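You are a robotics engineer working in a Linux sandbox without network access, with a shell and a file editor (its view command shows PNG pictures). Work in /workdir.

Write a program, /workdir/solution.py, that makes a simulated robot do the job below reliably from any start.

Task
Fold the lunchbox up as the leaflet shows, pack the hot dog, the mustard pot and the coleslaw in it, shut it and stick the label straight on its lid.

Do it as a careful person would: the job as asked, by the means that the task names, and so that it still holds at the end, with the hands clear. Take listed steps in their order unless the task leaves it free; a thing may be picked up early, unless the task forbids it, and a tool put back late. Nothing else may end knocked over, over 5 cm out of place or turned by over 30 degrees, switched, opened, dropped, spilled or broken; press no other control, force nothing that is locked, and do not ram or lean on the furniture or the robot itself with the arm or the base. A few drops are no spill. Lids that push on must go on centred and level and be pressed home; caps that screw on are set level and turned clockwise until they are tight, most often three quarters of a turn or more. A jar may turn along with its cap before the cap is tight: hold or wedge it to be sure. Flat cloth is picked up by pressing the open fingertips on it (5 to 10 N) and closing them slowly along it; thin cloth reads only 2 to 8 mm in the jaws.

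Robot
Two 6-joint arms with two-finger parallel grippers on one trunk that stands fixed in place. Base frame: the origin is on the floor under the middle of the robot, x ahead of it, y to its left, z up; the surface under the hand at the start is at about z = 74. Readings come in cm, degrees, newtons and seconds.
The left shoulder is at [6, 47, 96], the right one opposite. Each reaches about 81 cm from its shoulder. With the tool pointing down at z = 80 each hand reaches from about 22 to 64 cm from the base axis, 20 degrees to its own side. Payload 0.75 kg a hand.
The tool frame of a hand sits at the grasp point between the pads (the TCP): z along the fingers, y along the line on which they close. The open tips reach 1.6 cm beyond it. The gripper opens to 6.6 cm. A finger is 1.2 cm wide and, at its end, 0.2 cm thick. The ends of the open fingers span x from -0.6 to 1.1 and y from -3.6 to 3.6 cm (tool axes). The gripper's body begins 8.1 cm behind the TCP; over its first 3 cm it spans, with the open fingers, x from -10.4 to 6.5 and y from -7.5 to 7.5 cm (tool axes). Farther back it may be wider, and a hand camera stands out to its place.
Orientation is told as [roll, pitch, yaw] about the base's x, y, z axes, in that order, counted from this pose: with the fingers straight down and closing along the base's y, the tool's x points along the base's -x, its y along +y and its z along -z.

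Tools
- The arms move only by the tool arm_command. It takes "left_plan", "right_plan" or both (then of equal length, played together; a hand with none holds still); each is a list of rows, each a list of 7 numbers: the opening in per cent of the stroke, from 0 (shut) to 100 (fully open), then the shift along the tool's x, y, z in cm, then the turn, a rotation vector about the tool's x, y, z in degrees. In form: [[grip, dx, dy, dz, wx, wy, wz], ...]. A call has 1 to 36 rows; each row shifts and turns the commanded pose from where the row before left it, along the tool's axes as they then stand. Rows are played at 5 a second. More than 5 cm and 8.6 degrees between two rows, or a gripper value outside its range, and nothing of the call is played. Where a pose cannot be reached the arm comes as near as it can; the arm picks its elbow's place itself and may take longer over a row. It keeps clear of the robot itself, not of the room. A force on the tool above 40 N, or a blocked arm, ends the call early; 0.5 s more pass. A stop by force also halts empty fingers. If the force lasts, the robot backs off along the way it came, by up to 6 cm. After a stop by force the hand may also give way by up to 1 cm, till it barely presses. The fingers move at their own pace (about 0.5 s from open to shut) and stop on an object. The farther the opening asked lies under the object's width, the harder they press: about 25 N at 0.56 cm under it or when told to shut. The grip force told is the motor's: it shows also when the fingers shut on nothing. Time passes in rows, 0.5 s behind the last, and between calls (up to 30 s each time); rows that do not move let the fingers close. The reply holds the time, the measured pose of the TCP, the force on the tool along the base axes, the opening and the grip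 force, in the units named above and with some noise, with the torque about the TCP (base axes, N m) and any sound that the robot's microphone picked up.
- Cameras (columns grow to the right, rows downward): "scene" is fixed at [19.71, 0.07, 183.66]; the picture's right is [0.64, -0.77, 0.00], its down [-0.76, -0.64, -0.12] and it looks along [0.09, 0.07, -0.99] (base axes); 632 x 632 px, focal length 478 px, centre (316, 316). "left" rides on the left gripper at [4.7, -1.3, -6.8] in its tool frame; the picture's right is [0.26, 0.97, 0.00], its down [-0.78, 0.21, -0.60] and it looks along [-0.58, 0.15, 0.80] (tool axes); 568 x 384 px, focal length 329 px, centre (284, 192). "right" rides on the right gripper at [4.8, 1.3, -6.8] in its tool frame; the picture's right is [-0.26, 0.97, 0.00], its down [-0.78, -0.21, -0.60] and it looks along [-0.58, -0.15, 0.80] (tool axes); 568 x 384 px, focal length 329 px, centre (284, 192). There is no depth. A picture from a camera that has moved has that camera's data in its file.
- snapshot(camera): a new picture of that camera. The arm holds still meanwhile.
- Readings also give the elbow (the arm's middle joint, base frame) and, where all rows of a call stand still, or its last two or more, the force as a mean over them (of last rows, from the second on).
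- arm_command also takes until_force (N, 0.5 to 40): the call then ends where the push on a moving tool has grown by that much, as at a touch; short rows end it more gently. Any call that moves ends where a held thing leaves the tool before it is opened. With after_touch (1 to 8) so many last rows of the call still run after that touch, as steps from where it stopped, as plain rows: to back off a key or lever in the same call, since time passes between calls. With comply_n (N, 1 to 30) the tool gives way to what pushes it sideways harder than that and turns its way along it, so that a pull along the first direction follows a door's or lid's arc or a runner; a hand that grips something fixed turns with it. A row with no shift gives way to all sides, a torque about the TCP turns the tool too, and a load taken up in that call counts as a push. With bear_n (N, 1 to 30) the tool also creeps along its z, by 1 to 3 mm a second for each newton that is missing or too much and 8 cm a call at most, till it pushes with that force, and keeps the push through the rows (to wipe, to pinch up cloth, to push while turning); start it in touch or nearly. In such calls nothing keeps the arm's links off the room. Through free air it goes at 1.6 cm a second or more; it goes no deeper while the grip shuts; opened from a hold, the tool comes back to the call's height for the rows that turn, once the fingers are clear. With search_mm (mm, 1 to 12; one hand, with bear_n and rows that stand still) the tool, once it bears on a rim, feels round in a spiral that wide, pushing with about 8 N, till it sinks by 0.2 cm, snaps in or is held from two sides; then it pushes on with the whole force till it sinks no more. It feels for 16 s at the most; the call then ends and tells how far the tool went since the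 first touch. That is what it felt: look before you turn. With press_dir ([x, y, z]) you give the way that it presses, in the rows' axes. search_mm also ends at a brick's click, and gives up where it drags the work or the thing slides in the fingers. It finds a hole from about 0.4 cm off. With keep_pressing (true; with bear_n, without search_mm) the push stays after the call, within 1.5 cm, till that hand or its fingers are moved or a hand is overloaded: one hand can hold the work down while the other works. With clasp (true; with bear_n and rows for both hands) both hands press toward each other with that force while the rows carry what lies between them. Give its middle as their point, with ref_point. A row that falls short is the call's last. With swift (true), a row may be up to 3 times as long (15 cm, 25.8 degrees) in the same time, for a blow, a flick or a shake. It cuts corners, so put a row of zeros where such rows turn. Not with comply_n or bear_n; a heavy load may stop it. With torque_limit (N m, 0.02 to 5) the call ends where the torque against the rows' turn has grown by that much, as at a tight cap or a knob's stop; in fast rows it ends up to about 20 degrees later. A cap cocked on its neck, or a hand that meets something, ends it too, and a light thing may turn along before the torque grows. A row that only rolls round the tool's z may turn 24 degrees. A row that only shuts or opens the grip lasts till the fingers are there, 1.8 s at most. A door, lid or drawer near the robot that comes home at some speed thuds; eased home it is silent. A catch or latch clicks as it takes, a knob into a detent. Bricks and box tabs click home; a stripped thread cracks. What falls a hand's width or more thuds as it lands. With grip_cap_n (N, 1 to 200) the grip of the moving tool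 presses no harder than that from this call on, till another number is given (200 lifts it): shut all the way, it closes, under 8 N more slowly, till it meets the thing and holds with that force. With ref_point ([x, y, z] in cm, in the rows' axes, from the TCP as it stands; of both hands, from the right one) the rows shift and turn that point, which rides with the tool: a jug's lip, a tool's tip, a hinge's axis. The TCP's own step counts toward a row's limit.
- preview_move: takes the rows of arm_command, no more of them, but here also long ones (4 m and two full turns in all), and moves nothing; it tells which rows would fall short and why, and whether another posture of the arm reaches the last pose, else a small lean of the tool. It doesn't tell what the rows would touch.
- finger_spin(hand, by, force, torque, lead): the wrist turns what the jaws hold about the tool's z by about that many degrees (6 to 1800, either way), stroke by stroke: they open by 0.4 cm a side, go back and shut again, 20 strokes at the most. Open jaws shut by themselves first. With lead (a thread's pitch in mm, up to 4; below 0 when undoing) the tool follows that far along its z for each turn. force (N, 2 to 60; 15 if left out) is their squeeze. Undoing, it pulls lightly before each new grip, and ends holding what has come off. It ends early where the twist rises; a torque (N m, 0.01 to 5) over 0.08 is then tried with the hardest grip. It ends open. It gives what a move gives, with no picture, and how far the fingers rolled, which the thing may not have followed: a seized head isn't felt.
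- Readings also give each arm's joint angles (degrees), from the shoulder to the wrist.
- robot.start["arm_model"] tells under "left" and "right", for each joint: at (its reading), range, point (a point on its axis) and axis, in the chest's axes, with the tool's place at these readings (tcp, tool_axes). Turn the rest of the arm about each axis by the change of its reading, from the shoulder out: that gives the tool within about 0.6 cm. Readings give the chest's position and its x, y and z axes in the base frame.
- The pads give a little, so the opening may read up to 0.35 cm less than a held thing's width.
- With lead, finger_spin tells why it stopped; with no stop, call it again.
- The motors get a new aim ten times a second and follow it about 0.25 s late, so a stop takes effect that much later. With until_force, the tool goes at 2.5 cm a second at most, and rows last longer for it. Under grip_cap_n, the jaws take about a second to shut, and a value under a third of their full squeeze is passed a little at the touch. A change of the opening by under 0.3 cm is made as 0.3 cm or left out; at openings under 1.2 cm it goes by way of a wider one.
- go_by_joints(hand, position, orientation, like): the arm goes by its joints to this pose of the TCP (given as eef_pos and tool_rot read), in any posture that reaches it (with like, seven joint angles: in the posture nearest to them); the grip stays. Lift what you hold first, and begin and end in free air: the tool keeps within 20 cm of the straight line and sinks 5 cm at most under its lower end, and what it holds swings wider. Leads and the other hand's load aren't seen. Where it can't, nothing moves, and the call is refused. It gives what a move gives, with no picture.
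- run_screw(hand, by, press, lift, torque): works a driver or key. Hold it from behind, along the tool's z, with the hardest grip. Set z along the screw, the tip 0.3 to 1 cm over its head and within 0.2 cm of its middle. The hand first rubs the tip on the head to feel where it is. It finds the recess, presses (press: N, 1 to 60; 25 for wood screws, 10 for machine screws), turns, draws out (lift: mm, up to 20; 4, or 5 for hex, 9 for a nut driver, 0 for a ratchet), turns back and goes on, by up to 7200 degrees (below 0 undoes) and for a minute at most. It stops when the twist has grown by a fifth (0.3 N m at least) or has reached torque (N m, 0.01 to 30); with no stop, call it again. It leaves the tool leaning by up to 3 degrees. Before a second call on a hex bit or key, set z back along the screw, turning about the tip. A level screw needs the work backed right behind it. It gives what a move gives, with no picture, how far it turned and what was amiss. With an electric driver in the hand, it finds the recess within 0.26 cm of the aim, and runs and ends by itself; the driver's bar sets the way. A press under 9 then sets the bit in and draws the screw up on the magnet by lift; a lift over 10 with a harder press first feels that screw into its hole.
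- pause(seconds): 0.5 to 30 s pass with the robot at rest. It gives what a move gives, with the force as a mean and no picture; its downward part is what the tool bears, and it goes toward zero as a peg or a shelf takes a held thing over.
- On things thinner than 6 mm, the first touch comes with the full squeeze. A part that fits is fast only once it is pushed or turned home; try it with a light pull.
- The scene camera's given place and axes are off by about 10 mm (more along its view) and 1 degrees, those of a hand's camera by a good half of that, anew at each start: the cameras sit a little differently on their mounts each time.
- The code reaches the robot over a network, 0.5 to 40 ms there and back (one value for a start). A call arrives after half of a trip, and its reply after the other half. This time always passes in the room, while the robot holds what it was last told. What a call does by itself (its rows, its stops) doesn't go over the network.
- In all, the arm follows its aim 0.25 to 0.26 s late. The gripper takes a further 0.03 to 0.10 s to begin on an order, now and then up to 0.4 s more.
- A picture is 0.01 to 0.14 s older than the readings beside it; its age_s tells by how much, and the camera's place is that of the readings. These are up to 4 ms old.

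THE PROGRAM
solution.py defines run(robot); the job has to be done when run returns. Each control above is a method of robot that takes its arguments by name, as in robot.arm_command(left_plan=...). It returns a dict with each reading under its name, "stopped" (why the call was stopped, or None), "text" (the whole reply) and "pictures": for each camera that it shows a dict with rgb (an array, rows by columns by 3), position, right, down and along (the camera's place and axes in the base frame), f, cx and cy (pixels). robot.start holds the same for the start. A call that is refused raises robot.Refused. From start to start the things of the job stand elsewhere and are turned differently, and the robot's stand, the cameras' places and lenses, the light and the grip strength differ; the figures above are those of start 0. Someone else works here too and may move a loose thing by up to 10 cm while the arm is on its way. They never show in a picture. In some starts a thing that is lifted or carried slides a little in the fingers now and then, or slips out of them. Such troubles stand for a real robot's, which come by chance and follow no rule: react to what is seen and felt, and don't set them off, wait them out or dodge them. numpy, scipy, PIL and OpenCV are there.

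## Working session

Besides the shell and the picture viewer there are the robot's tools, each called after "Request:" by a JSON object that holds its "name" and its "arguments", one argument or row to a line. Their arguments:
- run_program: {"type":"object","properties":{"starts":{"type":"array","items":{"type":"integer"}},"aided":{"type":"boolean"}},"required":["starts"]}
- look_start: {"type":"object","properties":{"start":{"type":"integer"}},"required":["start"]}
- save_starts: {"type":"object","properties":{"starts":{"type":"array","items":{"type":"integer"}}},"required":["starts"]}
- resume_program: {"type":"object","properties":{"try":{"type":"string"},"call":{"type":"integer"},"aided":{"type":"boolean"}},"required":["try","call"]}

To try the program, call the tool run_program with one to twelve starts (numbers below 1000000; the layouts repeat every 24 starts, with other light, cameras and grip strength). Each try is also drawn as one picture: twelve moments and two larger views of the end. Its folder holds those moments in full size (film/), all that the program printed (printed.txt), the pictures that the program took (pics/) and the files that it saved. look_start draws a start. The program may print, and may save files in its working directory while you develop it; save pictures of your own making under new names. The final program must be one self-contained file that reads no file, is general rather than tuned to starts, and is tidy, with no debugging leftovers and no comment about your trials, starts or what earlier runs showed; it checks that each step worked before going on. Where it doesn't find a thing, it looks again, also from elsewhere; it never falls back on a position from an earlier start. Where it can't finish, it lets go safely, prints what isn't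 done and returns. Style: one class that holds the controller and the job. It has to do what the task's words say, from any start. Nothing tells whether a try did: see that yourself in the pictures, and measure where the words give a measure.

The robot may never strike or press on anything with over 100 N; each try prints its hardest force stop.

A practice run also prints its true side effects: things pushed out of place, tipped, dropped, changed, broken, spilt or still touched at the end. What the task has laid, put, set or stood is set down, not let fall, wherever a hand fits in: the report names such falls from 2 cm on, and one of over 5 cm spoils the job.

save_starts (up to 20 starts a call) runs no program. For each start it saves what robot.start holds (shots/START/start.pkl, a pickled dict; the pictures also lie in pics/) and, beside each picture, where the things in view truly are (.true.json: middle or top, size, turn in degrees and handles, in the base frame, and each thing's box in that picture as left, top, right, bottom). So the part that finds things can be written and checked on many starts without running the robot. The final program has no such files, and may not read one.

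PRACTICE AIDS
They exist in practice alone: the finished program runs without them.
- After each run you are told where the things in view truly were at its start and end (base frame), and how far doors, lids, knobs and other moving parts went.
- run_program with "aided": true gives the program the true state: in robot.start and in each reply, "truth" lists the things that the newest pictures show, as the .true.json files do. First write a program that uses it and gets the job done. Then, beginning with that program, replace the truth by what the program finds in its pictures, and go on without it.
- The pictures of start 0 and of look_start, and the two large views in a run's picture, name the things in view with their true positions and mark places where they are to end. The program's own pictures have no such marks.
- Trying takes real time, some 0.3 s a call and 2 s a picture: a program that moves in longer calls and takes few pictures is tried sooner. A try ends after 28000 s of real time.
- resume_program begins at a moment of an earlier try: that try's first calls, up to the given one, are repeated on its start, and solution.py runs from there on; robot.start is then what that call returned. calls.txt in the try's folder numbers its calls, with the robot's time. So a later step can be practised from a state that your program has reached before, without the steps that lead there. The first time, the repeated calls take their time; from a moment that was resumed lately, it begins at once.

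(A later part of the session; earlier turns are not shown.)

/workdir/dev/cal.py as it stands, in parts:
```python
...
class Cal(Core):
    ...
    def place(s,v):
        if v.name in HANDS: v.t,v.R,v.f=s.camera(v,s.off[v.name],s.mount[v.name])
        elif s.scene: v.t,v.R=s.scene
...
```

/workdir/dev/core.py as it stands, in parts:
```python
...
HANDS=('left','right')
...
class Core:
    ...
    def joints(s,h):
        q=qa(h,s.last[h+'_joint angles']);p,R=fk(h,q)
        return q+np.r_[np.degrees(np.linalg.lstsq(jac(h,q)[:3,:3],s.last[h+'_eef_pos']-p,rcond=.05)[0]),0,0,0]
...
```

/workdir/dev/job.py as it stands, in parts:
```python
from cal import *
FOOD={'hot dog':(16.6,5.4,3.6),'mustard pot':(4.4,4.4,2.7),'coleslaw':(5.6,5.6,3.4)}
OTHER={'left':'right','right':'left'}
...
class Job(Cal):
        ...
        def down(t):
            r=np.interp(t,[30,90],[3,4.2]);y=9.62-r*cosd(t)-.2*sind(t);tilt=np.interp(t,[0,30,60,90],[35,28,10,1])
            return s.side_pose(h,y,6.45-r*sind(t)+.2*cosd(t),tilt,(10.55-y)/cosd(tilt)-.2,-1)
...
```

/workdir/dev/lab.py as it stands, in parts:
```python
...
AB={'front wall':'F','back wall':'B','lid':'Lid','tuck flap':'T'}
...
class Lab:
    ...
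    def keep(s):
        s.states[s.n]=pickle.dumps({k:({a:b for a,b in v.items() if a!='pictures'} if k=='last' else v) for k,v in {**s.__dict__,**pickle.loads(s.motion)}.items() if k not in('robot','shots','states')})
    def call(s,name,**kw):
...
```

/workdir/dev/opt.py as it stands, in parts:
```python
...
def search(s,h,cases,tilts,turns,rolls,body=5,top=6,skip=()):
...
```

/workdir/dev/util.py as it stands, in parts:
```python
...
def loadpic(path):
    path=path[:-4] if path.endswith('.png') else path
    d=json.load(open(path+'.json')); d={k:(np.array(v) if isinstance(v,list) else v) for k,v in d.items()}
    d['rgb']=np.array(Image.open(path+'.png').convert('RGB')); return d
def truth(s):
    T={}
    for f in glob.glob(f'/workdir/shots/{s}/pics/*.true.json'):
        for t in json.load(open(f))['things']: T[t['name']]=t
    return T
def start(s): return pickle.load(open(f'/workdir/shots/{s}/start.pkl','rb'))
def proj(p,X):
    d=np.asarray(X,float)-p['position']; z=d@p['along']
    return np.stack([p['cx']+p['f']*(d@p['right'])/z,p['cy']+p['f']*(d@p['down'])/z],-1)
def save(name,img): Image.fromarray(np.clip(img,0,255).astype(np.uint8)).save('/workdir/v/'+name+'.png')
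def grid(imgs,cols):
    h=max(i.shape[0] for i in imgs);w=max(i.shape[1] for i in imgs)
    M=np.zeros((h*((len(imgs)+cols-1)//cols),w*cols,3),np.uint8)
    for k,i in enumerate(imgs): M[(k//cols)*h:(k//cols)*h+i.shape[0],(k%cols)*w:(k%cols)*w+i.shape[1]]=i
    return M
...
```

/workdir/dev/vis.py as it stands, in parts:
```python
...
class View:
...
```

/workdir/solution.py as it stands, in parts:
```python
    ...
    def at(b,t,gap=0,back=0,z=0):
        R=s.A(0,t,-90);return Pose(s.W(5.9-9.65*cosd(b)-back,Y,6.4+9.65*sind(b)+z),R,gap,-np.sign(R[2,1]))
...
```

```bash
cd /workdir; cat > dev/mkdata.py <<'E'
import sys;sys.path.insert(0,'/workdir/dev')
from lab import *
D=[]
for r in sorted(glob.glob('/workdir/runs/0[678]?_start5')):
    k=int(os.path.basename(r)[:3])
    if k<65: continue
    st=pickle.load(open(r+'/states.pkl','rb'))
    pics=sorted(glob.glob(r+'/pics/*.png'));calls=[int(l.split()[0]) for l in open(r+'/calls.txt') if l.strip().endswith('snapshot')]
    out=[]
    for f,n in zip(pics[::-1],calls[::-1]):
        if n not in st: break
        d=pickle.loads(st[n]);name=f[:-4].split('_')[-1];p=loadpic(f);v=View(p,name)
        if name in HANDS:
            s=Cal.__new__(Cal);s.__dict__.update(d);v.a=s.joints(name);pp,R=fk(name,v.a);v.mt=R.T@(v.t0-pp);v.mR=R.T@v.R0
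            if np.linalg.norm(v.mt-CAMPOS[name])>1: break
            s.place(v)
        else: v.t,v.R=d['scene']
        m=n
        while m+1 in calls: m+=1
        T=pickle.loads(st[m])['T']
        ang={a:T.get('lunchbox '+b,{'now':0.})['now'] for b,a in AB.items()};b=T['lunchbox']
        out.append(dict(run=k,n=n,group=m,name=name,rgb=p['rgb'],t=v.t,R=v.R,f=v.f,c=v.c,ang=ang,box=np.r_[b['centre'][:2],b['yaw']+90]+d['shift'],tilt=b['tilt']))
    D+=out[::-1]
pickle.dump(D,open('/workdir/dev/data5.pkl','wb'));print(len(D))
G={}
for d in D: G.setdefault((d['run'],d['group']),[]).append(d)
ims=[]
for k,g in G.items():
    if len(g)>=3:
        print(k,[d['name'] for d in g],g[0]['box'],{a:round(b) for a,b in g[0]['ang'].items() if abs(b)>2})
E
python3 dev/mkdata.py
```

```text
262
(65, 51) ['scene', 'scene', 'left', 'right'] [30.15  6.57  0.15] {}
(65, 63) ['scene', 'left', 'right'] [30.25  6.57  0.15] {'lW': 10}
(65, 71) ['scene', 'left', 'right'] [30.35  6.67 -0.85] {'lW': 25}
(65, 82) ['scene', 'left', 'right'] [39.15  7.27 -4.85] {'B': 70, 'Lid': 8}
(65, 93) ['scene', 'left', 'right'] [37.85  6.77 -7.85] {'F': 22, 'B': 72, 'Lid': 7}
(65, 108) ['scene', 'left', 'right'] [ 30.35   8.57 -22.85] {'F': 22, 'B': 72, 'lW': 13}
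(66, 82) ['scene', 'left', 'right'] [39.85  7.27 -3.85] {'B': 46, 'Lid': 3, 'lW': 3}
(66, 95) ['scene', 'left', 'right'] [39.45  6.97 -8.85] {'B': 145, 'lBE': -9, 'lW': 3, 'rBE': -9, 'rW': -19}
(66, 105) ['scene', 'left', 'right'] [ 38.05   7.17 -16.85] {'F': 22, 'B': 82, 'lBE': -9, 'lW': 8, 'rBE': -9, 'rW': -19}
(66, 121) ['scene', 'left', 'right'] [ 38.35   7.17 -16.85] {'F': 89, 'B': 82, 'lFE': -17, 'lBE': -9, 'lW': 8, 'rFE': -17, 'rBE': -9, 'rW': -19}
(67, 130) ['scene', 'left', 'right'] [40.25  6.97 -4.85] {'F': 89, 'B': 82, 'lFE': -17, 'lBE': -9, 'lW': 8, 'rFE': -17, 'rBE': -9, 'rW': -19}
(67, 147) ['scene', 'left', 'right'] [40.35  6.77 -4.85] {'F': 75, 'B': 72, 'lFE': -17, 'lBE': -9, 'lW': 8, 'rFE': 85, 'rBE': 81, 'rW': -19}
(67, 167) ['scene', 'left', 'right'] [40.35  6.67 -5.85] {'F': 84, 'B': 70, 'lFE': 89, 'lBE': 84, 'lW': 8, 'rFE': 81, 'rBE': 81, 'rW': -19}
(68, 178) ['scene', 'left', 'right'] [38.95  5.97  0.15] {'F': 90, 'B': 70, 'lFE': 89, 'lBE': 84, 'lW': 8, 'rFE': 81, 'rBE': 81, 'rW': -19}
(68, 197) ['left', 'scene', 'left', 'right'] [38.85  5.87  0.15] {'F': 90, 'B': 77, 'lFE': 89, 'lBE': 89, 'lO': 43, 'lW': 8, 'rFE': 81, 'rBE': 81, 'rW': -19}
(69, 223) ['scene', 'left', 'scene', 'left', 'right'] [38.95  5.67 -0.85] {'F': 90, 'B': 85, 'lFE': 89, 'lBE': 84, 'lO': 57, 'lT': 60, 'lI': 34, 'lW': 14, 'rFE': 81, 'rBE': 81, 'rW': -19}
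(72, 235) ['left', 'scene', 'left', 'right'] [38.95  5.67 -0.85] {'F': 90, 'B': 88, 'lFE': 90, 'lBE': 90, 'lO': 90, 'lT': 81, 'lI': 98, 'lW': 14, 'rFE': 81, 'rBE': 81, 'rW': -19}
(72, 268) ['scene', 'left', 'right'] [37.85 12.07 -0.85] {'F': 90, 'B': 89, 'lFE': 90, 'lBE': 90, 'lO': 90, 'lT': 81, 'lI': 98, 'lW': 14, 'rFE': 90, 'rBE': 90, 'rO': 90, 'rT': 83, 'rI': 96, 'rW': -19}
(73, 287) ['scene', 'left', 'right'] [36.95 11.67 -5.85] {'F': 90, 'B': 91, 'Lid': 6, 'lFE': 90, 'lBE': 90, 'lO': 90, 'lT': 81, 'lI': 98, 'lW': 14, 'rFE': 90, 'rBE': 90, 'rO': 90, 'rT': 83, 'rI': 96, 'rW': 16}
(73, 331) ['scene', 'left', 'right'] [37.25 12.17 -4.85] {'F': 89, 'B': 89, 'Lid': 3, 'lFE': 90, 'lBE': 90, 'lO': 90, 'lT': 82, 'lI': 98, 'lW': 14, 'rFE': 90, 'rBE': 90, 'rO': 90, 'rT': 83, 'rI': 96, 'rW': 16}
(74, 354) ['scene', 'left', 'right'] [37.05  7.07  0.15] {'F': 90, 'B': 89, 'lFE': 90, 'lBE': 90, 'lO': 90, 'lT': 82, 'lI': 98, 'lW': 14, 'rFE': 90, 'rBE': 90, 'rO': 90, 'rT': 83, 'rI': 96, 'rW': 92}
(74, 374) ['scene', 'scene', 'left', 'right'] [36.25  7.87 20.15] {'F': 84, 'B': 85, 'Lid': 25, 'lFE': 90, 'lBE': 90, 'lO': 90, 'lT': 82, 'lI': 97, 'lW': 16, 'rFE': 90, 'rBE': 90, 'rO': 90, 'rT': 83, 'rI': 96, 'rW': 87}
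(74, 387) ['scene', 'left', 'right'] [36.35  7.87 16.15] {'F': 87, 'B': 90, 'Lid': 14, 'T': 52, 'lFE': 90, 'lBE': 90, 'lO': 90, 'lT': 82, 'lI': 97, 'lW': 16, 'rFE': 90, 'rBE': 90, 'rO': 90, 'rT': 83, 'rI': 96, 'rW': 95}
(75, 376) ['scene', 'scene', 'left', 'right'] [38.95  4.77 -0.85] {'F': 90, 'B': 89, 'lFE': 90, 'lBE': 90, 'lO': 90, 'lT': 82, 'lI': 97, 'lW': 96, 'rFE': 90, 'rBE': 90, 'rO': 90, 'rT': 83, 'rI': 96, 'rW': 92}
(75, 391) ['scene', 'left', 'right'] [38.85  4.67 -0.85] {'F': 90, 'B': 89, 'Lid': 5, 'T': 54, 'lFE': 90, 'lBE': 90, 'lO': 90, 'lT': 82, 'lI': 97, 'lW': 96, 'rFE': 90, 'rBE': 90, 'rO': 90, 'rT': 83, 'rI': 96, 'rW': 92}
(75, 413) ['scene', 'left', 'scene', 'left', 'right'] [42.45  5.77  0.15] {'F': 90, 'B': 91, 'Lid': 53, 'T': 58, 'lFE': 90, 'lBE': 90, 'lO': 90, 'lT': 82, 'lI': 97, 'lW': 96, 'rFE': 90, 'rBE': 90, 'rO': 90, 'rT': 83, 'rI': 96, 'rW': 89}
(76, 413) ['scene', 'left', 'scene', 'left', 'right'] [38.25  4.57 -2.85] {'F': 90, 'B': 91, 'Lid': 16, 'T': 63, 'lFE': 90, 'lBE': 90, 'lO': 90, 'lT': 82, 'lI': 97, 'lW': 95, 'rFE': 90, 'rBE': 90, 'rO': 90, 'rT': 83, 'rI': 96, 'rW': 92}
(77, 409) ['left', 'scene', 'left', 'right'] [37.65  4.57 -3.85] {'F': 90, 'B': 91, 'Lid': 45, 'T': 87, 'lFE': 90, 'lBE': 90, 'lO': 90, 'lT': 82, 'lI': 97, 'lW': 96, 'rFE': 90, 'rBE': 90, 'rO': 90, 'rT': 84, 'rI': 96, 'rW': 92}
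(78, 413) ['left', 'scene', 'left', 'right'] [ 41.15   3.17 -16.85] {'F': 91, 'B': 91, 'Lid': 61, 'T': -6, 'lFE': 90, 'lBE': 90, 'lO': 90, 'lT': 82, 'lI': 97, 'lW': 96, 'rFE': 90, 'rBE': 90, 'rO': 90, 'rT': 83, 'rI': 96, 'rW': 89}
(79, 418) ['left', 'scene', 'left', 'right'] [38.05  4.97 -2.85] {'F': 89, 'B': 91, 'Lid': 91, 'T': 89, 'lFE': 90, 'lBE': 90, 'lO': 90, 'lT': 82, 'lI': 97, 'lW': 96, 'rFE': 90, 'rBE': 90, 'rO': 90, 'rT': 83, 'rI': 96, 'rW': 89}
```

```bash
cd /workdir; python3 - <<'E'
import sys;sys.path.insert(0,'dev')
from util import *
ims=[]
for n in range(24):
    p=start(n)['pictures']['scene'];c=np.array([36,8,74.]);u=proj(p,c);w=int(p['f']*55/np.linalg.norm(p['position']-c))
    i=cv2.resize(cv2.getRectSubPix(np.array(p['rgb']),(2*w,2*w),tuple(map(float,u))),(250,250),interpolation=cv2.INTER_AREA);cv2.putText(i,str(n),(2,14),0,.5,(255,0,0),2);ims.append(i)
    print(n,np.round(p['position']),round(w/55,1),end=' | ')
save('a',grid(ims,6))
E
```

```text
0 [ 20.   0. 184.] 4.3 | 1 [ 13.  76. 143.] 6.2 | 2 [-18. -60. 187.] 5.7 | 3 [-43. -78. 208.] 4.9 | 4 [ -45. -102.  196.] 4.7 | 5 [ -3.   8. 214.] 5.0 | 6 [ 18.   2. 182.] 4.7 | 7 [-41. -91. 202.] 4.8 | 8 [-15. -61. 185.] 6.2 | 9 [  4. -40. 163.] 5.6 | 10 [  3. -42. 168.] 5.3 | 11 [ -9. -40. 159.] 4.8 | 12 [-19. -54. 194.] 4.8 | 13 [ -4. -33. 164.] 5.6 | 14 [-30. -73. 220.] 4.8 | 15 [ 16.   6. 181.] 4.8 | 16 [ 18.  66. 153.] 6.2 | 17 [ 11.   9. 183.] 4.8 | 18 [ 17. -46. 168.] 5.3 | 19 [-12. -48. 155.] 4.6 | 20 [ -3.  48. 166.] 4.7 | 21 [ 15.  56. 161.] 6.5 | 22 [  9.  70. 156.] 5.5 | 23 [-45. -81. 210.] 4.8 | 
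```

View /workdir/v/a.png

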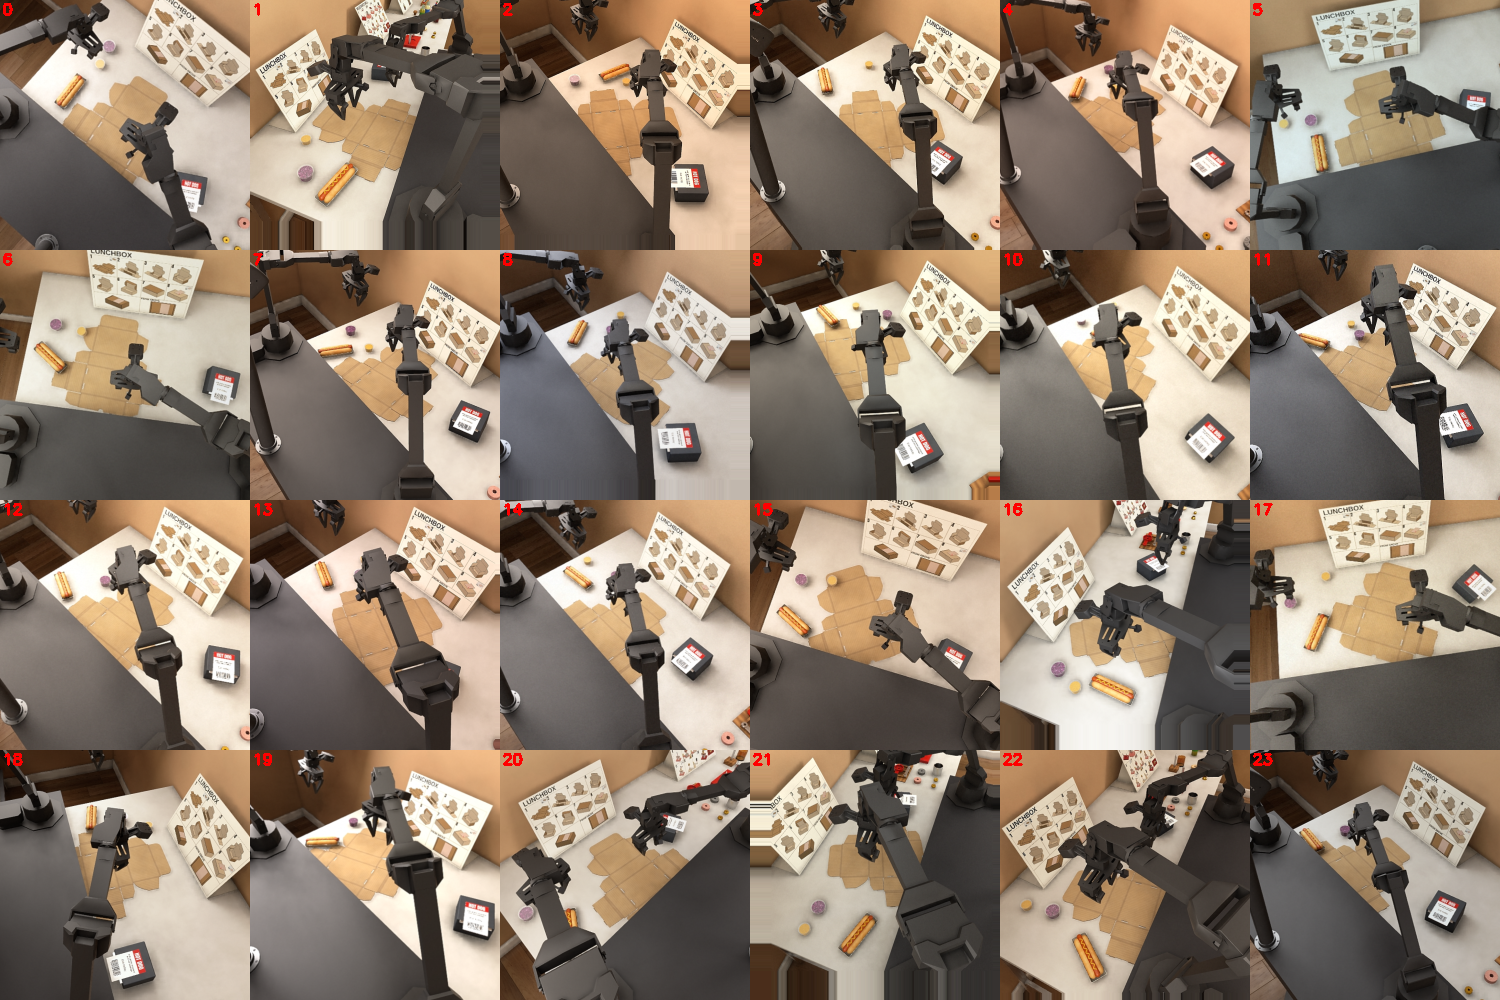

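```bash
cd /workdir; python3 - <<'E'
import sys;sys.path.insert(0,'dev')
from util import *
from kin import *
ims={k:[] for k in('hot dog','mustard pot','coleslaw')}
for n in range(24):
    T=truth(n);S=start(n)
    for cam in('left','right'):
        p=S['pictures'].get(cam)
        if not p: continue
        for k in ims:
            if k not in T: continue
            c=np.array(T[k]['centre']);u=proj(p,c);d=(c-p['position'])@p['along']
            if d>0 and 30<u[0]<540 and 30<u[1]<350:
                w=int(p['f']*(10 if k=='hot dog' else 4.5)/d);i=cv2.resize(cv2.getRectSubPix(np.array(p['rgb']),(2*w,2*w),tuple(map(float,u))),(180,180),interpolation=cv2.INTER_CUBIC)
                if i[70:110,70:110].mean()>110: cv2.putText(i,str(n),(2,14),0,.5,(255,0,0),2);ims[k].append(i)
print({k:len(v) for k,v in ims.items()})
D=[d for d in pickle.load(open('dev/data5.pkl','rb')) if d['run']==73 and d['name']=='left']
print([d['n'] for d in D])
save('a',np.vstack([grid((v*8)[:8],8) for v in ims.values()]+[cv2.resize(grid([d['rgb'][::-1,::-1] for d in (D[0],D[3],D[-1])],3),(1440,324),interpolation=cv2.INTER_AREA)]))
E
```

```text
{'hot dog': 9, 'mustard pot': 20, 'coleslaw': 22}
[286, 293, 299, 302, 308, 314, 320, 326, 330]
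```

View /workdir/v/a.png

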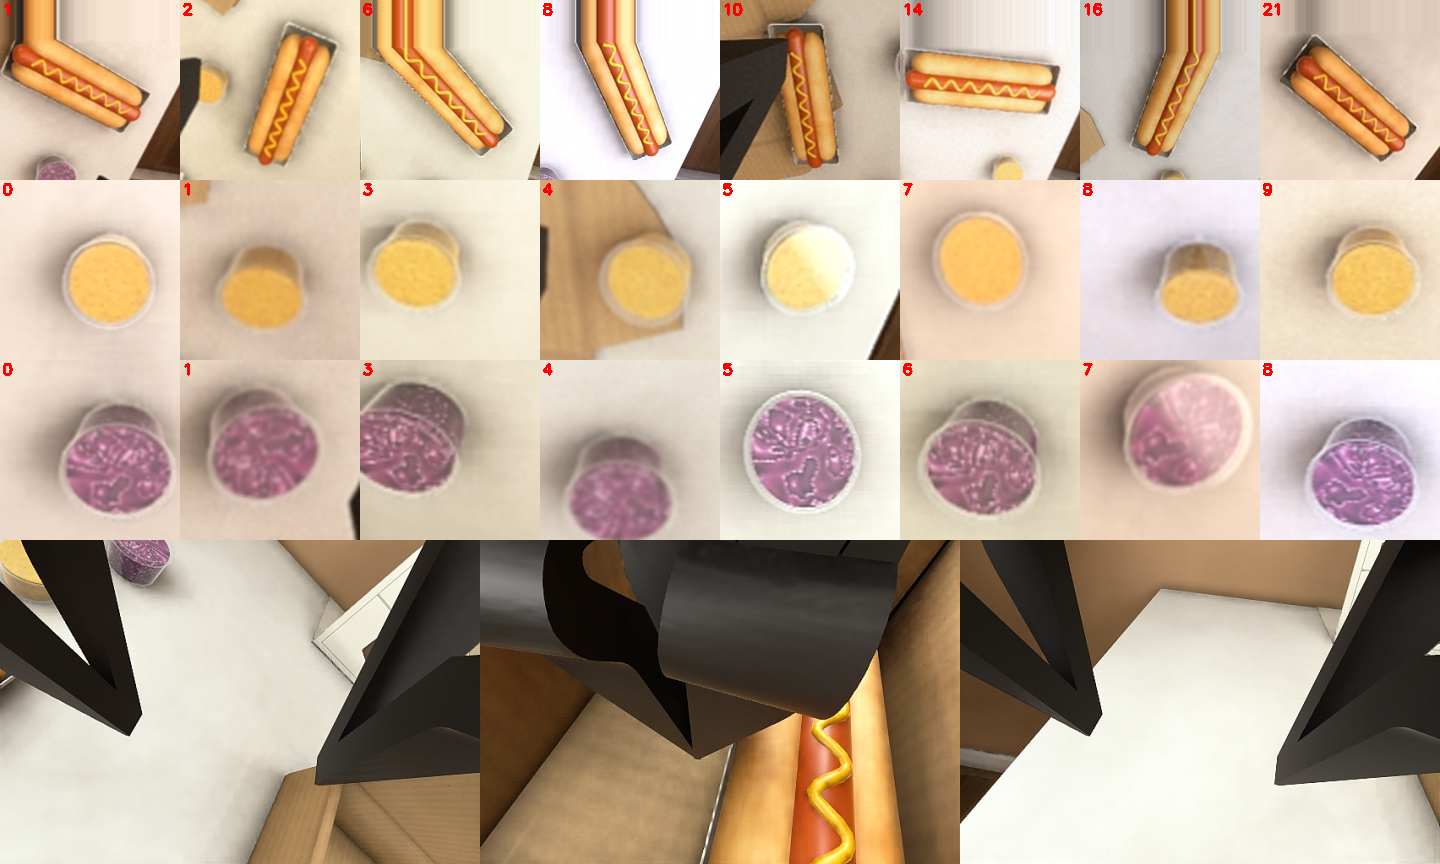

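```bash
mkdir -p /workdir/src; cd /workdir/src; cat > p0.py <<'E'
"""Fold the lunchbox, pack it, shut it and label it.

Units are cm, degrees and newtons. The box frame lies on the table under the middle of the box's floor,
with x toward the lid's hinge and y to the left. A place is (x, y, yaw) in the base frame.
"""
import heapq
import itertools
import re
from collections import Counter, namedtuple
from functools import partial
from types import SimpleNamespace

import cv2
import numpy as np
from scipy.ndimage import minimum_filter1d
from scipy.optimize import least_squares
from scipy.spatial import ConvexHull, cKDTree
from scipy.spatial.transform import Rotation

# p is the middle between the ends of the fingers; push is a force that the hand is to exert there.
Pose = namedtuple('Pose', 'p R gap push')
Block = namedtuple('Block', 'centre R size radius')
Panel = namedtuple('Panel', 'parent pivot axis outline')

HANDS = ('left', 'right')
SIDE = {'left': 1, 'right': -1}
OTHER = {'left': 'right', 'right': 'left'}
TABLE = 74.0
UP = np.array([0.0, 0.0, 1.0])
ZERO = np.zeros(3)

SHOULDER = {hand: np.array([6.0, 47.0 * SIDE[hand], 96.0]) for hand in HANDS}
UPPER_ARM, FOREARM, HAND_LENGTH, CRANK = 30.59, 30.0, 19.97, 11.24
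JOINT_RANGE = np.array([[-172, 172], [-101, 67], [25, 175], [-172, 172], [-102, 123], [-172, 172]])
JOINT_SIGN = {'left': np.array([-1, 1, 1, -1, 1, -1]), 'right': np.ones(6)}
JOINT_GIVE = np.array([.3, .25, .18, .5, .6, 1.0])  # degrees per N m
STROKE = 6.6
TIP = np.array([0.4, 0.0, 1.6])
CAMERA = {hand: np.array([4.75, -1.27 * SIDE[hand], -6.81]) for hand in HANDS}
GAZE = {hand: np.array([-.448, .11 * SIDE[hand], .887]) for hand in HANDS}  # between the fingertips

FOOD = {'hot dog': (16.6, 5.4, 3.6), 'coleslaw': (5.6, 5.6, 3.4), 'mustard pot': (4.4, 4.4, 2.7)}
WALL, LID, LABEL_HEIGHT = 6.45, 12.5, 7.5
FURNITURE = {
    'table': Block(np.array([40, 0, TABLE - 10]), np.eye(3), np.array([200, 300, 20]), 0),
    'stand': Block(np.array([-1, 0, 82.3]), np.eye(3), np.array([38.6, 132, 2.4]), 0),
    'leaflet': Block(np.array([83, 0, 90]), np.eye(3), np.array([36, 300, 40]), 0),
}


def sin(angle):
    return np.sin(np.radians(angle))


def cos(angle):
    return np.cos(np.radians(angle))


def rot_x(angle):
    c, s = cos(angle), sin(angle)
    return np.array([[1, 0, 0], [0, c, -s], [0, s, c]])


def rot_y(angle):
    c, s = cos(angle), sin(angle)
    return np.array([[c, 0, s], [0, 1, 0], [-s, 0, c]])


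def rot_z(angle):
    c, s = cos(angle), sin(angle)
    return np.array([[c, -s, 0], [s, c, 0], [0, 0, 1]])


def rot_vector(vector):
    return Rotation.from_rotvec(vector, degrees=True).as_matrix()


def turn_between(first, second):
    return Rotation.from_matrix(first.T @ second).as_rotvec(degrees=True)


def norm(vector):
    return np.linalg.norm(vector, axis=-1)


def aim(azimuth, tilt, roll=0):
    """Tool axes for fingers that point toward the azimuth, tilted from straight down."""
    return rot_z(azimuth) @ rot_y(180 - tilt) @ rot_z(roll)


def to_world(place, points):
    return np.asarray(points) @ rot_z(place[2]).T + [place[0], place[1], TABLE]


def to_local(place, points):
    return (np.asarray(points) - [place[0], place[1], TABLE]) @ rot_z(place[2])


def pose_at(point, R, gap=0.0, finger=0, push=ZERO):
    """The pose that has one fingertip (finger = 1 or -1), or the middle of both (0), at the point."""
    return Pose(np.asarray(point) - finger * R[:, 1] * (gap / 2 + .1), R, gap, push)


def shifted(pose, shift=ZERO, gap=None, push=ZERO):
    return Pose(pose.p + shift, pose.R, pose.gap if gap is None else gap, push)


def raised(pose, height, gap=None):
    return shifted(pose, height * UP, gap)


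def pressed(pose, force):
    return shifted(pose, push=-force * UP)


def blend(a, b, share):
    return Pose(a.p + (b.p - a.p) * share, a.R @ rot_vector(turn_between(a.R, b.R) * share),
                a.gap + (b.gap - a.gap) * share, a.push + (b.push - a.push) * share)


def arm_chain(hand, joints):
    """The TCP, the tool axes, and a point on and the direction of each joint's axis."""
    waist = rot_z(joints[0])
    elbow = SHOULDER[hand] + waist @ rot_y(joints[1] + CRANK)[:, 2] * UPPER_ARM
    forearm = waist @ rot_y(joints[1] + joints[2]) @ rot_z(joints[3])
    wrist = elbow + forearm[:, 2] * FOREARM
    R = forearm @ rot_y(joints[4]) @ rot_z(joints[5])
    points = np.array([SHOULDER[hand], SHOULDER[hand], elbow, wrist, wrist, wrist])
    axes = np.array([UP, waist[:, 1], waist[:, 1], forearm[:, 2], forearm[:, 1], R[:, 2]])
    return wrist + R[:, 2] * HAND_LENGTH, R, points, axes


def forward(hand, joints):
    return arm_chain(hand, joints)[:2]


def inverse(hand, tcp, R):
    wrist = tcp - R[:, 2] * HAND_LENGTH - SHOULDER[hand]
    reach = norm(wrist)
    if not 5 < reach < UPPER_ARM + FOREARM:
        raise ValueError(f'the {hand} arm cannot reach that far')
    waist = np.degrees(np.arctan2(wrist[1], wrist[0]))
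    shoulder = np.degrees(np.arctan2(norm(wrist[:2]), wrist[2]) - np.arccos(
        (UPPER_ARM ** 2 + reach ** 2 - FOREARM ** 2) / (2 * UPPER_ARM * reach))) - CRANK
    elbow = 180 + CRANK - np.degrees(np.arccos(
        (UPPER_ARM ** 2 + FOREARM ** 2 - reach ** 2) / (2 * UPPER_ARM * FOREARM)))
    rest = (rot_z(waist) @ rot_y(shoulder + elbow)).T @ R
    return np.r_[waist, shoulder, elbow, np.degrees([np.arctan2(rest[1, 2], rest[0, 2]),
                                                     np.arccos(np.clip(rest[2, 2], -1, 1)),
                                                     np.arctan2(rest[2, 1], -rest[2, 0])])]


def arm_statics(hand, joints):
    """The TCP's lever about each joint, and the torque of the arm's weight on it (N m)."""
    tcp, R, points, axes = arm_chain(hand, joints)
    shoulder, elbow, wrist = points[1:4]
    torque = np.zeros(6)
    for last, mass, centre in ((2, .8, .3 * shoulder + .7 * elbow), (3, .75, .4 * elbow + .6 * wrist),
                               (6, .9, wrist + 7 * R[:, 2] - 1.2 * R[:, 0])):
        torque[:last] -= mass * .0981 * np.cross(axes, centre - points)[:last, 2]
    return np.cross(axes, tcp - points), torque


def lattice(*axes):
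    return np.stack(np.meshgrid(*axes, indexing='ij'), -1).reshape(-1, len(axes)).astype(float)


def wire_frame(corners):
    """Points along the edges of a convex body."""
    edges = {pair for face in ConvexHull(corners).simplices for pair in itertools.combinations(sorted(face), 2)}
    points = [np.linspace(corners[a], corners[b], 2 + int(norm(corners[a] - corners[b]) / 1.8)) for a, b in edges]
    return np.unique(np.vstack(points).round(2), axis=0)


def hand_shape(hand):
    """Points on the gripper, seen from the fingertips, and how each of them moves with the opening."""
    finger = np.vstack([lattice((-.1, .9), (0, .2), (1.6,)), lattice((-1.9, 2.4), (.3, 2.7), (-4.3,)),
                        lattice((-2.8, 2.6), (0, 4.1), (-7.6,))])
    parts = [(finger, 1), (finger * [1, -1, 1], -1),
             (lattice((-3.2, 2.6), (-7.5, 7.5), (-8.3, -11.5)), 0),
             (lattice((-3, 3), (-3.5, 3.5), (-11.5, -22)), 0),
             (lattice((-2.1, 2.1), (-2.1, 2.1), (-1.5, 1.3)) @ rot_y(25).T + [-8, 0, -11], 0),
             (lattice((-6.5, -3), (-1.3, 1.3), (-11.5, -13.5)), 0),
             (lattice((4.2, 6.5), (-1.1, 1.1), (-6.5, -9.5)) - [0, 1.4 * SIDE[hand], 0], 0)]
    wires = [(wire_frame(corners) - TIP, side) for corners, side in parts]
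    return (np.vstack([wire for wire, _ in wires]),
            np.vstack([np.tile([0, side / 2, 0], (len(wire), 1)) for wire, side in wires]))


HAND_SHAPE = {hand: hand_shape(hand) for hand in HANDS}


def hand_points(hand, pose):
    points, opening = HAND_SHAPE[hand]
    return (points + opening * pose.gap) @ pose.R.T + pose.p


def block_at(place, size, foot=0.0, radius=0.0):
    return Block(to_world(place, [0, 0, foot + size[2] / 2]), rot_z(place[2]), np.array(size), radius)


def block_distance(block, points):
    """The least signed distance of the points from a block with rounded upright edges."""
    over = abs((points - block.centre) @ block.R) - block.size / 2
    if block.radius:
        flat = over[:, :2] + block.radius
        over = np.c_[norm(np.maximum(flat, 0)) + np.minimum(flat.max(1), 0) - block.radius, over[:, 2]]
    return (norm(np.maximum(over, 0)) + np.minimum(over.max(1), 0)).min()


def block_rim(block):
    rim = lattice(np.linspace(-1, 1, 9), np.linspace(-1, 1, 5), (0,))
    rim = rim[abs(rim).max(1) == 1]
    if block.radius:
        rim /= norm(rim)[:, None]
    return rim * block.size / 2 @ block.R.T + block.centre


def food_block(name, place):
    return block_at(place, FOOD[name], radius=0 if name == 'hot dog' else FOOD[name][0] / 2)


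def blank_panels():
    """The panels of the flat blank, parents first. Each folds up about its axis through its pivot."""
    def across(*half):
        return [*half, *((x, -y) for x, y in half[::-1])]

    panels = {
        'floor': Panel(None, (0, 0), (0, 0), across((6.4, 10.32), (-6.4, 10.32))),
        'front': Panel('floor', (-6.4, 0), (0, 1), across((-6.4, 10), (-12.7, 10))),
        'back': Panel('floor', (6.4, 0), (0, -1), across((12.7, 10), (6.4, 10))),
        'lid': Panel('back', (12.7, 0), (0, -1), across((25.2, 9.2), (12.7, 9.2))),
        'flap': Panel('lid', (25.2, 0), (0, -1), across((30.9, 6.5), (30.25, 8.05), (28.7, 8.7), (25.2, 8.7))),
    }
    for hand, side in SIDE.items():
        for name, parent, outline in (
                ('front ear', 'front', [(-6.7, 10), (-6.9, 15.9), (-11, 15.9), (-12.3, 13.4), (-12.5, 10)]),
                ('back ear', 'back', [(12.5, 10), (12.3, 13.4), (11, 15.9), (6.9, 15.9), (6.7, 10)]),
                ('outer', 'floor', [(6.5, 10.32), (6.5, 16.62), (-6.5, 16.62), (-6.5, 10.32)]),
                ('top', f'{hand} outer', [(6.2, 16.62), (6.2, 17.32), (-6.2, 17.32), (-6.2, 16.62)]),
                ('inner', f'{hand} top', [(6.15, 17.32), (5.85, 23.4), (-5.85, 23.4), (-6.15, 17.32)]),
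                ('wing', 'lid', [(24.5, 9.2), (22.7, 14.55), (18.6, 14.55), (16.27, 13.35), (13.96, 11.34),
                                 (13, 9.2)])):
            outline = [(x, side * y) for x, y in outline][::side]
            panels[f'{hand} {name}'] = Panel(parent, (0, outline[0][1]), (side, 0), outline)
    return panels


PANELS = blank_panels()


def panel_marks(name):
    """Sample points on a panel's face and edges, and the half planes that bound it."""
    def on_hinge(panel, *ends):
        return panel.parent and all(abs((end - panel.pivot) @ panel.axis[::-1]) < .01 for end in ends)

    corners = np.array(PANELS[name].outline, float)
    sides = np.roll(corners, -1, 0) - corners
    normals = sides[:, ::-1] * [1, -1] / norm(sides)[:, None]
    bounds = (normals * corners).sum(1)
    low, size = corners.min(0), np.ptp(corners, axis=0)
    counts = np.ceil(size / 1.6)
    face = low + (lattice(*map(np.arange, counts)) + .5) * size / counts
    face = face[(face @ normals.T < bounds).all(1)]
    rim = []
    for start, side in zip(corners, sides):
        if not any(on_hinge(child, start, start + side) for child in PANELS.values() if child.parent == name):
            count = int(np.ceil(norm(side)))
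            crease = bool(on_hinge(PANELS[name], start, start + side))
            rim += [[*(start + side * (k + .5) / count), 0, *(side / count), 0, crease] for k in range(count)]
    rim = np.reshape(rim, (-1, 7))
    return SimpleNamespace(face=np.c_[face, np.zeros(len(face))], area=np.prod(size / counts),
                           rim=rim[:, :3], along=rim[:, 3:6], crease=rim[:, 6] > 0,
                           normals=normals, bounds=bounds, middle=np.r_[low + size / 2, 0], size=np.r_[size, .3])


MARKS = {name: panel_marks(name) for name in PANELS}


def panel_frames(angles):
    """Each panel's rotation and shift from the flat blank into the box frame."""
    frames = {}
    for name, panel in PANELS.items():
        angle = angles.get(name, 0.0)
        if panel.parent:
            R, shift = frames[panel.parent]
            pivot = np.r_[panel.pivot, 0]
            fold = rot_x(panel.axis[0] * angle) if panel.axis[0] else rot_y(panel.axis[1] * angle)
        else:
            R, shift, pivot, fold = np.eye(3), .15 * UP, np.array([-6.4, 0, 0]), rot_y(-angle)
        frames[name] = R @ fold, shift + R @ (pivot - fold @ pivot)
    return frames


def blank_outline():
    """Points and outward normals along those edges of the flat blank that border on the table."""
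    lines = [[(30.9, 0), (30.9, 6.5), (30.6, 7.63), (29.82, 8.42), (28.7, 8.7), (25.3, 8.7)],
             [(24.5, 9.3), (22.7, 14.55), (18.6, 14.55), (17.4, 14.0), (16.27, 13.35), (15.07, 12.39),
              (13.96, 11.34), (13.4, 10.35)],
             [(12.5, 10.4), (12.3, 13.4), (11.0, 15.9), (6.9, 15.9)],
             [(6.15, 17.3), (5.85, 23.4), (4.6, 23.4)], [(2.2, 23.4), (-2.2, 23.4)],
             [(-4.6, 23.4), (-5.85, 23.4), (-6.15, 17.3)],
             [(-6.9, 15.9), (-11, 15.9), (-12.3, 13.4), (-12.5, 10.2)], [(-12.7, 9.9), (-12.7, 1.3)]]
    rows = []
    for line in map(np.array, lines):
        for start, side in zip(line, np.diff(line, axis=0)):
            count = max(1, int(norm(side) / .5))
            normal = side[::-1] * [1, -1] / norm(side)
            rows += [[*(start + side * (k + .5) / count), 0, *normal, 0] for k in range(count)]
    rows = np.vstack([rows, np.array(rows) * [1, -1, 1, 1, -1, 1]])
    return rows[:, :3], rows[:, 3:]


OUTLINE, OUTWARD = blank_outline()


def ramp(values, low, high):
    return np.clip((values - low) / (high - low), 0, 1)


def blur(image, sigma):
    return cv2.GaussianBlur(image, (0, 0), sigma)


def grow(image, pixels):
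    return cv2.dilate(image, np.ones((2 * round(pixels) + 1,) * 2, np.uint8))


def project(camera, points):
    local = (points - camera.position) @ camera.R
    return local[..., :2] / np.maximum(local[..., 2:], .01) * camera.focal + camera.centre


def sample(image, pixels):
    pixels = np.clip(pixels, -9, 9999).astype(np.float32)
    return cv2.remap(image, pixels[..., 0], pixels[..., 1], cv2.INTER_LINEAR)


E
cat > p1.py <<'E'
class LunchboxPacker:
    """The controller of the two arms, the eyes, and the job."""

    def __init__(self, robot):
        self.robot = robot
        self.reading = robot.start
        self.offset = {hand: np.zeros(6) for hand in HANDS}
        self.mount = {hand: np.zeros(7) for hand in HANDS}
        self.scene_camera = None
        self.command = {hand: self.joints(hand) for hand in HANDS}
        self.wanted = {hand: self.joints(hand) for hand in HANDS}
        self.lead = {hand: np.zeros(6) for hand in HANDS}
        self.bias = {hand: np.zeros(6) for hand in HANDS}
        self.goal = {hand: self.measured(hand) for hand in HANDS}
        self.clicks = 0
        self.box = None
        self.angles = dict.fromkeys(PANELS, 0.0)
        self.hold = None
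        self.food = {}
        self.label = None
        self.done = set()
        self.tries = Counter()

    # ---- Arm control

    def call(self, name, **arguments):
        try:
            reply = getattr(self.robot, name)(**arguments)
        except self.robot.Refused as refusal:
            raise RuntimeError(f'{name} was refused: {refusal}') from refusal
        if 'left_eef_pos' in reply:
            self.reading = reply
        self.clicks += sum(line.count('click') for line in reply['text'].splitlines() if 'heard' in line)
        return reply

    def joints(self, hand):
        """The joint readings, sharpened by the finer reading of the TCP."""
        joints = np.delete(self.reading[f'{hand}_joint angles'], 2) * JOINT_SIGN[hand]
        miss = self.reading[f'{hand}_eef_pos'] - forward(hand, joints)[0]
        joints[:3] += np.degrees(np.linalg.lstsq(arm_statics(hand, joints)[0][:3].T, miss, rcond=.05)[0])
        return joints

    def pose_of(self, hand, joints, gap):
        tcp, R = forward(hand, joints + self.offset[hand])
        return pose_at(tcp + R @ TIP, R, gap)

    def measured(self, hand):
        return self.pose_of(hand, self.joints(hand), self.reading[f'{hand}_finger_gap'])

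    def solve(self, hand, pose):
        """The joint readings at which the hand has the pose, leaning it off a stretched wrist."""
        joints = inverse(hand, pose.p - pose.R @ TIP, pose.R)
        if joints[4] < 10 + self.offset[hand][4]:
            joints[4] = 10 + self.offset[hand][4]
            R = forward(hand, joints)[1]
            joints = inverse(hand, pose.p - R @ TIP, R)
        joints -= self.offset[hand]
        if (joints < JOINT_RANGE[:, 0]).any() or (joints > JOINT_RANGE[:, 1]).any():
            raise ValueError(f'the {hand} arm would be at the end of a joint')
        return joints

    def drive(self, hand, pose):
        """The joint command that makes up for friction and sag and gives the pose's push."""
        joints = self.solve(hand, pose)
        levers, weight = arm_statics(hand, joints)
        friction = np.array([.17, .55 + .08 * abs(weight[1]), .45 + .035 * abs(weight[2]), .2, .3, .2])
        sag = weight * [0, .14, .12, .15, .3, 0] + [0, .22, 0, 0, -.1, 0]
        self.lead[hand] = np.clip(self.lead[hand] + 12 * (joints - self.wanted[hand]), -1, 1)
        self.wanted[hand] = joints
        return joints + self.lead[hand] * friction - sag + self.bias[hand] + JOINT_GIVE * (levers @ pose.push) / 100

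    def anchor(self, hand, pose):
        """Command the pose outright, so that the relative rows that follow have a known origin."""
        joints = self.drive(hand, pose)
        tcp, R = forward(hand, joints)
        self.call('go_by_joints', hand=hand, position=tcp.tolist(),
                  orientation=Rotation.from_matrix(R * [-1, 1, -1]).as_euler('xyz', degrees=True).tolist(),
                  like=np.insert(joints * JOINT_SIGN[hand], 2, 0).tolist())
        self.command[hand] = joints
        self.goal[hand] = pose._replace(gap=self.goal[hand].gap)

    def row(self, hand, pose):
        joints = self.drive(hand, pose)
        origin, axes = forward(hand, self.command[hand])
        tcp, R = forward(hand, joints)
        while norm(tcp - origin) > 4.9 or norm(turn_between(axes, R)) > 8.5:
            joints = .1 * self.command[hand] + .9 * joints
            tcp, R = forward(hand, joints)
        self.command[hand], self.goal[hand] = joints, pose
        return np.r_[np.clip(pose.gap / STROKE * 100, 0, 100), (tcp - origin) @ axes, turn_between(axes, R)].tolist()

    def play(self, tracks, **options):
        """Play a list of poses for each hand, one pose a row."""
        length = max(map(len, tracks.values()))
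        tracks = {hand: track + track[-1:] * (length - len(track)) for hand, track in tracks.items()}
        first = restarts = 0
        while first < length:
            plans = {f'{hand}_plan': [self.row(hand, pose) for pose in track[first:first + 36]]
                     for hand, track in tracks.items()}
            reply = self.call('arm_command', **plans, **options)
            trouble = reply['stopped'] or ('out of reach' if 'out of reach' in reply['text'] else '')
            stop_row = re.search(r'row (\d+)', trouble)
            if not trouble:
                first += 36
            elif 'left the tool' in trouble and restarts < 3:
                # Card that gives way between the fingers is reported like a lost grip.
                restarts += 1
                first = min(length, first + (int(stop_row.group(1)) if stop_row else 36)) - 1
                for hand in HANDS:
                    self.anchor(hand, tracks[hand][first] if hand in tracks else self.goal[hand])
            else:
                for hand in HANDS:
                    self.command[hand] = self.wanted[hand] = self.joints(hand)
                    self.goal[hand] = self.measured(hand)._replace(gap=self.goal[hand].gap)
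                raise RuntimeError(trouble)

    def move(self, ways, speed=12.0, dwell=0, **options):
        """Move the hands together in straight lines through their lists of poses."""
        tracks = {hand: [] for hand in ways}
        start = {hand: self.goal[hand] for hand in ways}
        for leg in range(max(map(len, ways.values()))):
            end = {hand: way[min(leg, len(way) - 1)] for hand, way in ways.items()}
            rows = int(np.ceil(max(max(norm(end[hand].p - start[hand].p) / (.2 * speed),
                                       norm(turn_between(start[hand].R, end[hand].R)) / 4.8,
                                       norm(end[hand].push - start[hand].push) / 5, .1) for hand in ways)))
            for hand in ways:
                tracks[hand] += [blend(start[hand], end[hand], (k + 1) / rows) for k in range(rows)]
            start = end
        for hand, track in tracks.items():
            for pose in track:
                self.solve(hand, pose)
        self.play({hand: track + track[-1:] * dwell for hand, track in tracks.items()}, **options)

    def go(self, hand, *way, **options):
        self.move({hand: way}, **options)

    def grip(self, hand, gap, **options):
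        self.go(hand, self.goal[hand]._replace(gap=gap), dwell=3, **options)
        return self.measured(hand).gap

    def trim(self, hand):
        """Aim beyond the goal by as much as a load keeps the soft joints short of it."""
        self.bias[hand] = np.clip(self.bias[hand] + .8 * (self.wanted[hand] - self.joints(hand)), -2.5, 2.5)

    # ---- Getting about

    def surroundings(self, *without):
        """Everything that stands around the box, as blocks."""
        blocks = {**FURNITURE, **{name: food_block(name, place) for name, place in self.food.items()}}
        if self.label is not None:
            middle = to_world(self.label, [2.66, 0, 0])
            blocks['feeder'] = block_at((*middle[:2], self.label[2]), (11.8, 12, LABEL_HEIGHT))
            blocks['label'] = block_at(self.label, (11.4, 7.6, .1), LABEL_HEIGHT)
        return [block for name, block in blocks.items() if name not in without]

    def card_blocks(self, place=None):
        place = self.box if place is None else place
        return [Block(to_world(place, R @ MARKS[name].middle + shift), rot_z(place[2]) @ R, MARKS[name].size, 0)
                for name, (R, shift) in panel_frames(self.angles).items()]

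    def room(self, hand, pose, blocks):
        """How far (up to 4 cm) the hand would be from the blocks; far below zero if out of reach."""
        try:
            self.solve(hand, pose)
        except ValueError:
            return -99.0
        return self.clearance(hand_points(hand, pose), blocks)

    @staticmethod
    def clearance(points, blocks):
        low, high = points.min(0), points.max(0)
        return min([4.0] + [block_distance(block, points) for block in blocks if (
            abs(2 * block.centre - low - high) < abs(block.R) @ block.size + high - low + 8).all()])

    def sweep(self, hand, start, end):
        """The rows of a move that is straight in the joints."""
        first, last = self.solve(hand, start), self.solve(hand, end)
        rough = [forward(hand, joints) for joints in np.linspace(first, last, 7)]
        rows = 1 + int(6 * max(max(norm(b[0] - a[0]) / 3.2, norm(turn_between(a[1], b[1])) / 6)
                               for a, b in zip(rough, rough[1:])))
        return [self.pose_of(hand, first + (last - first) * share, start.gap + (end.gap - start.gap) * share)
                for share in np.linspace(0, 1, rows + 1)[1:-1]] + [end]

    def route(self, hand, end, other):
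        """Rows to the pose that keep clear of all that is known and of the other hand's pose."""
        start = shifted(self.goal[hand])
        blocks = self.surroundings() + self.card_blocks()
        neighbour = cKDTree(hand_points(OTHER[hand], other))

        def clear(pose):
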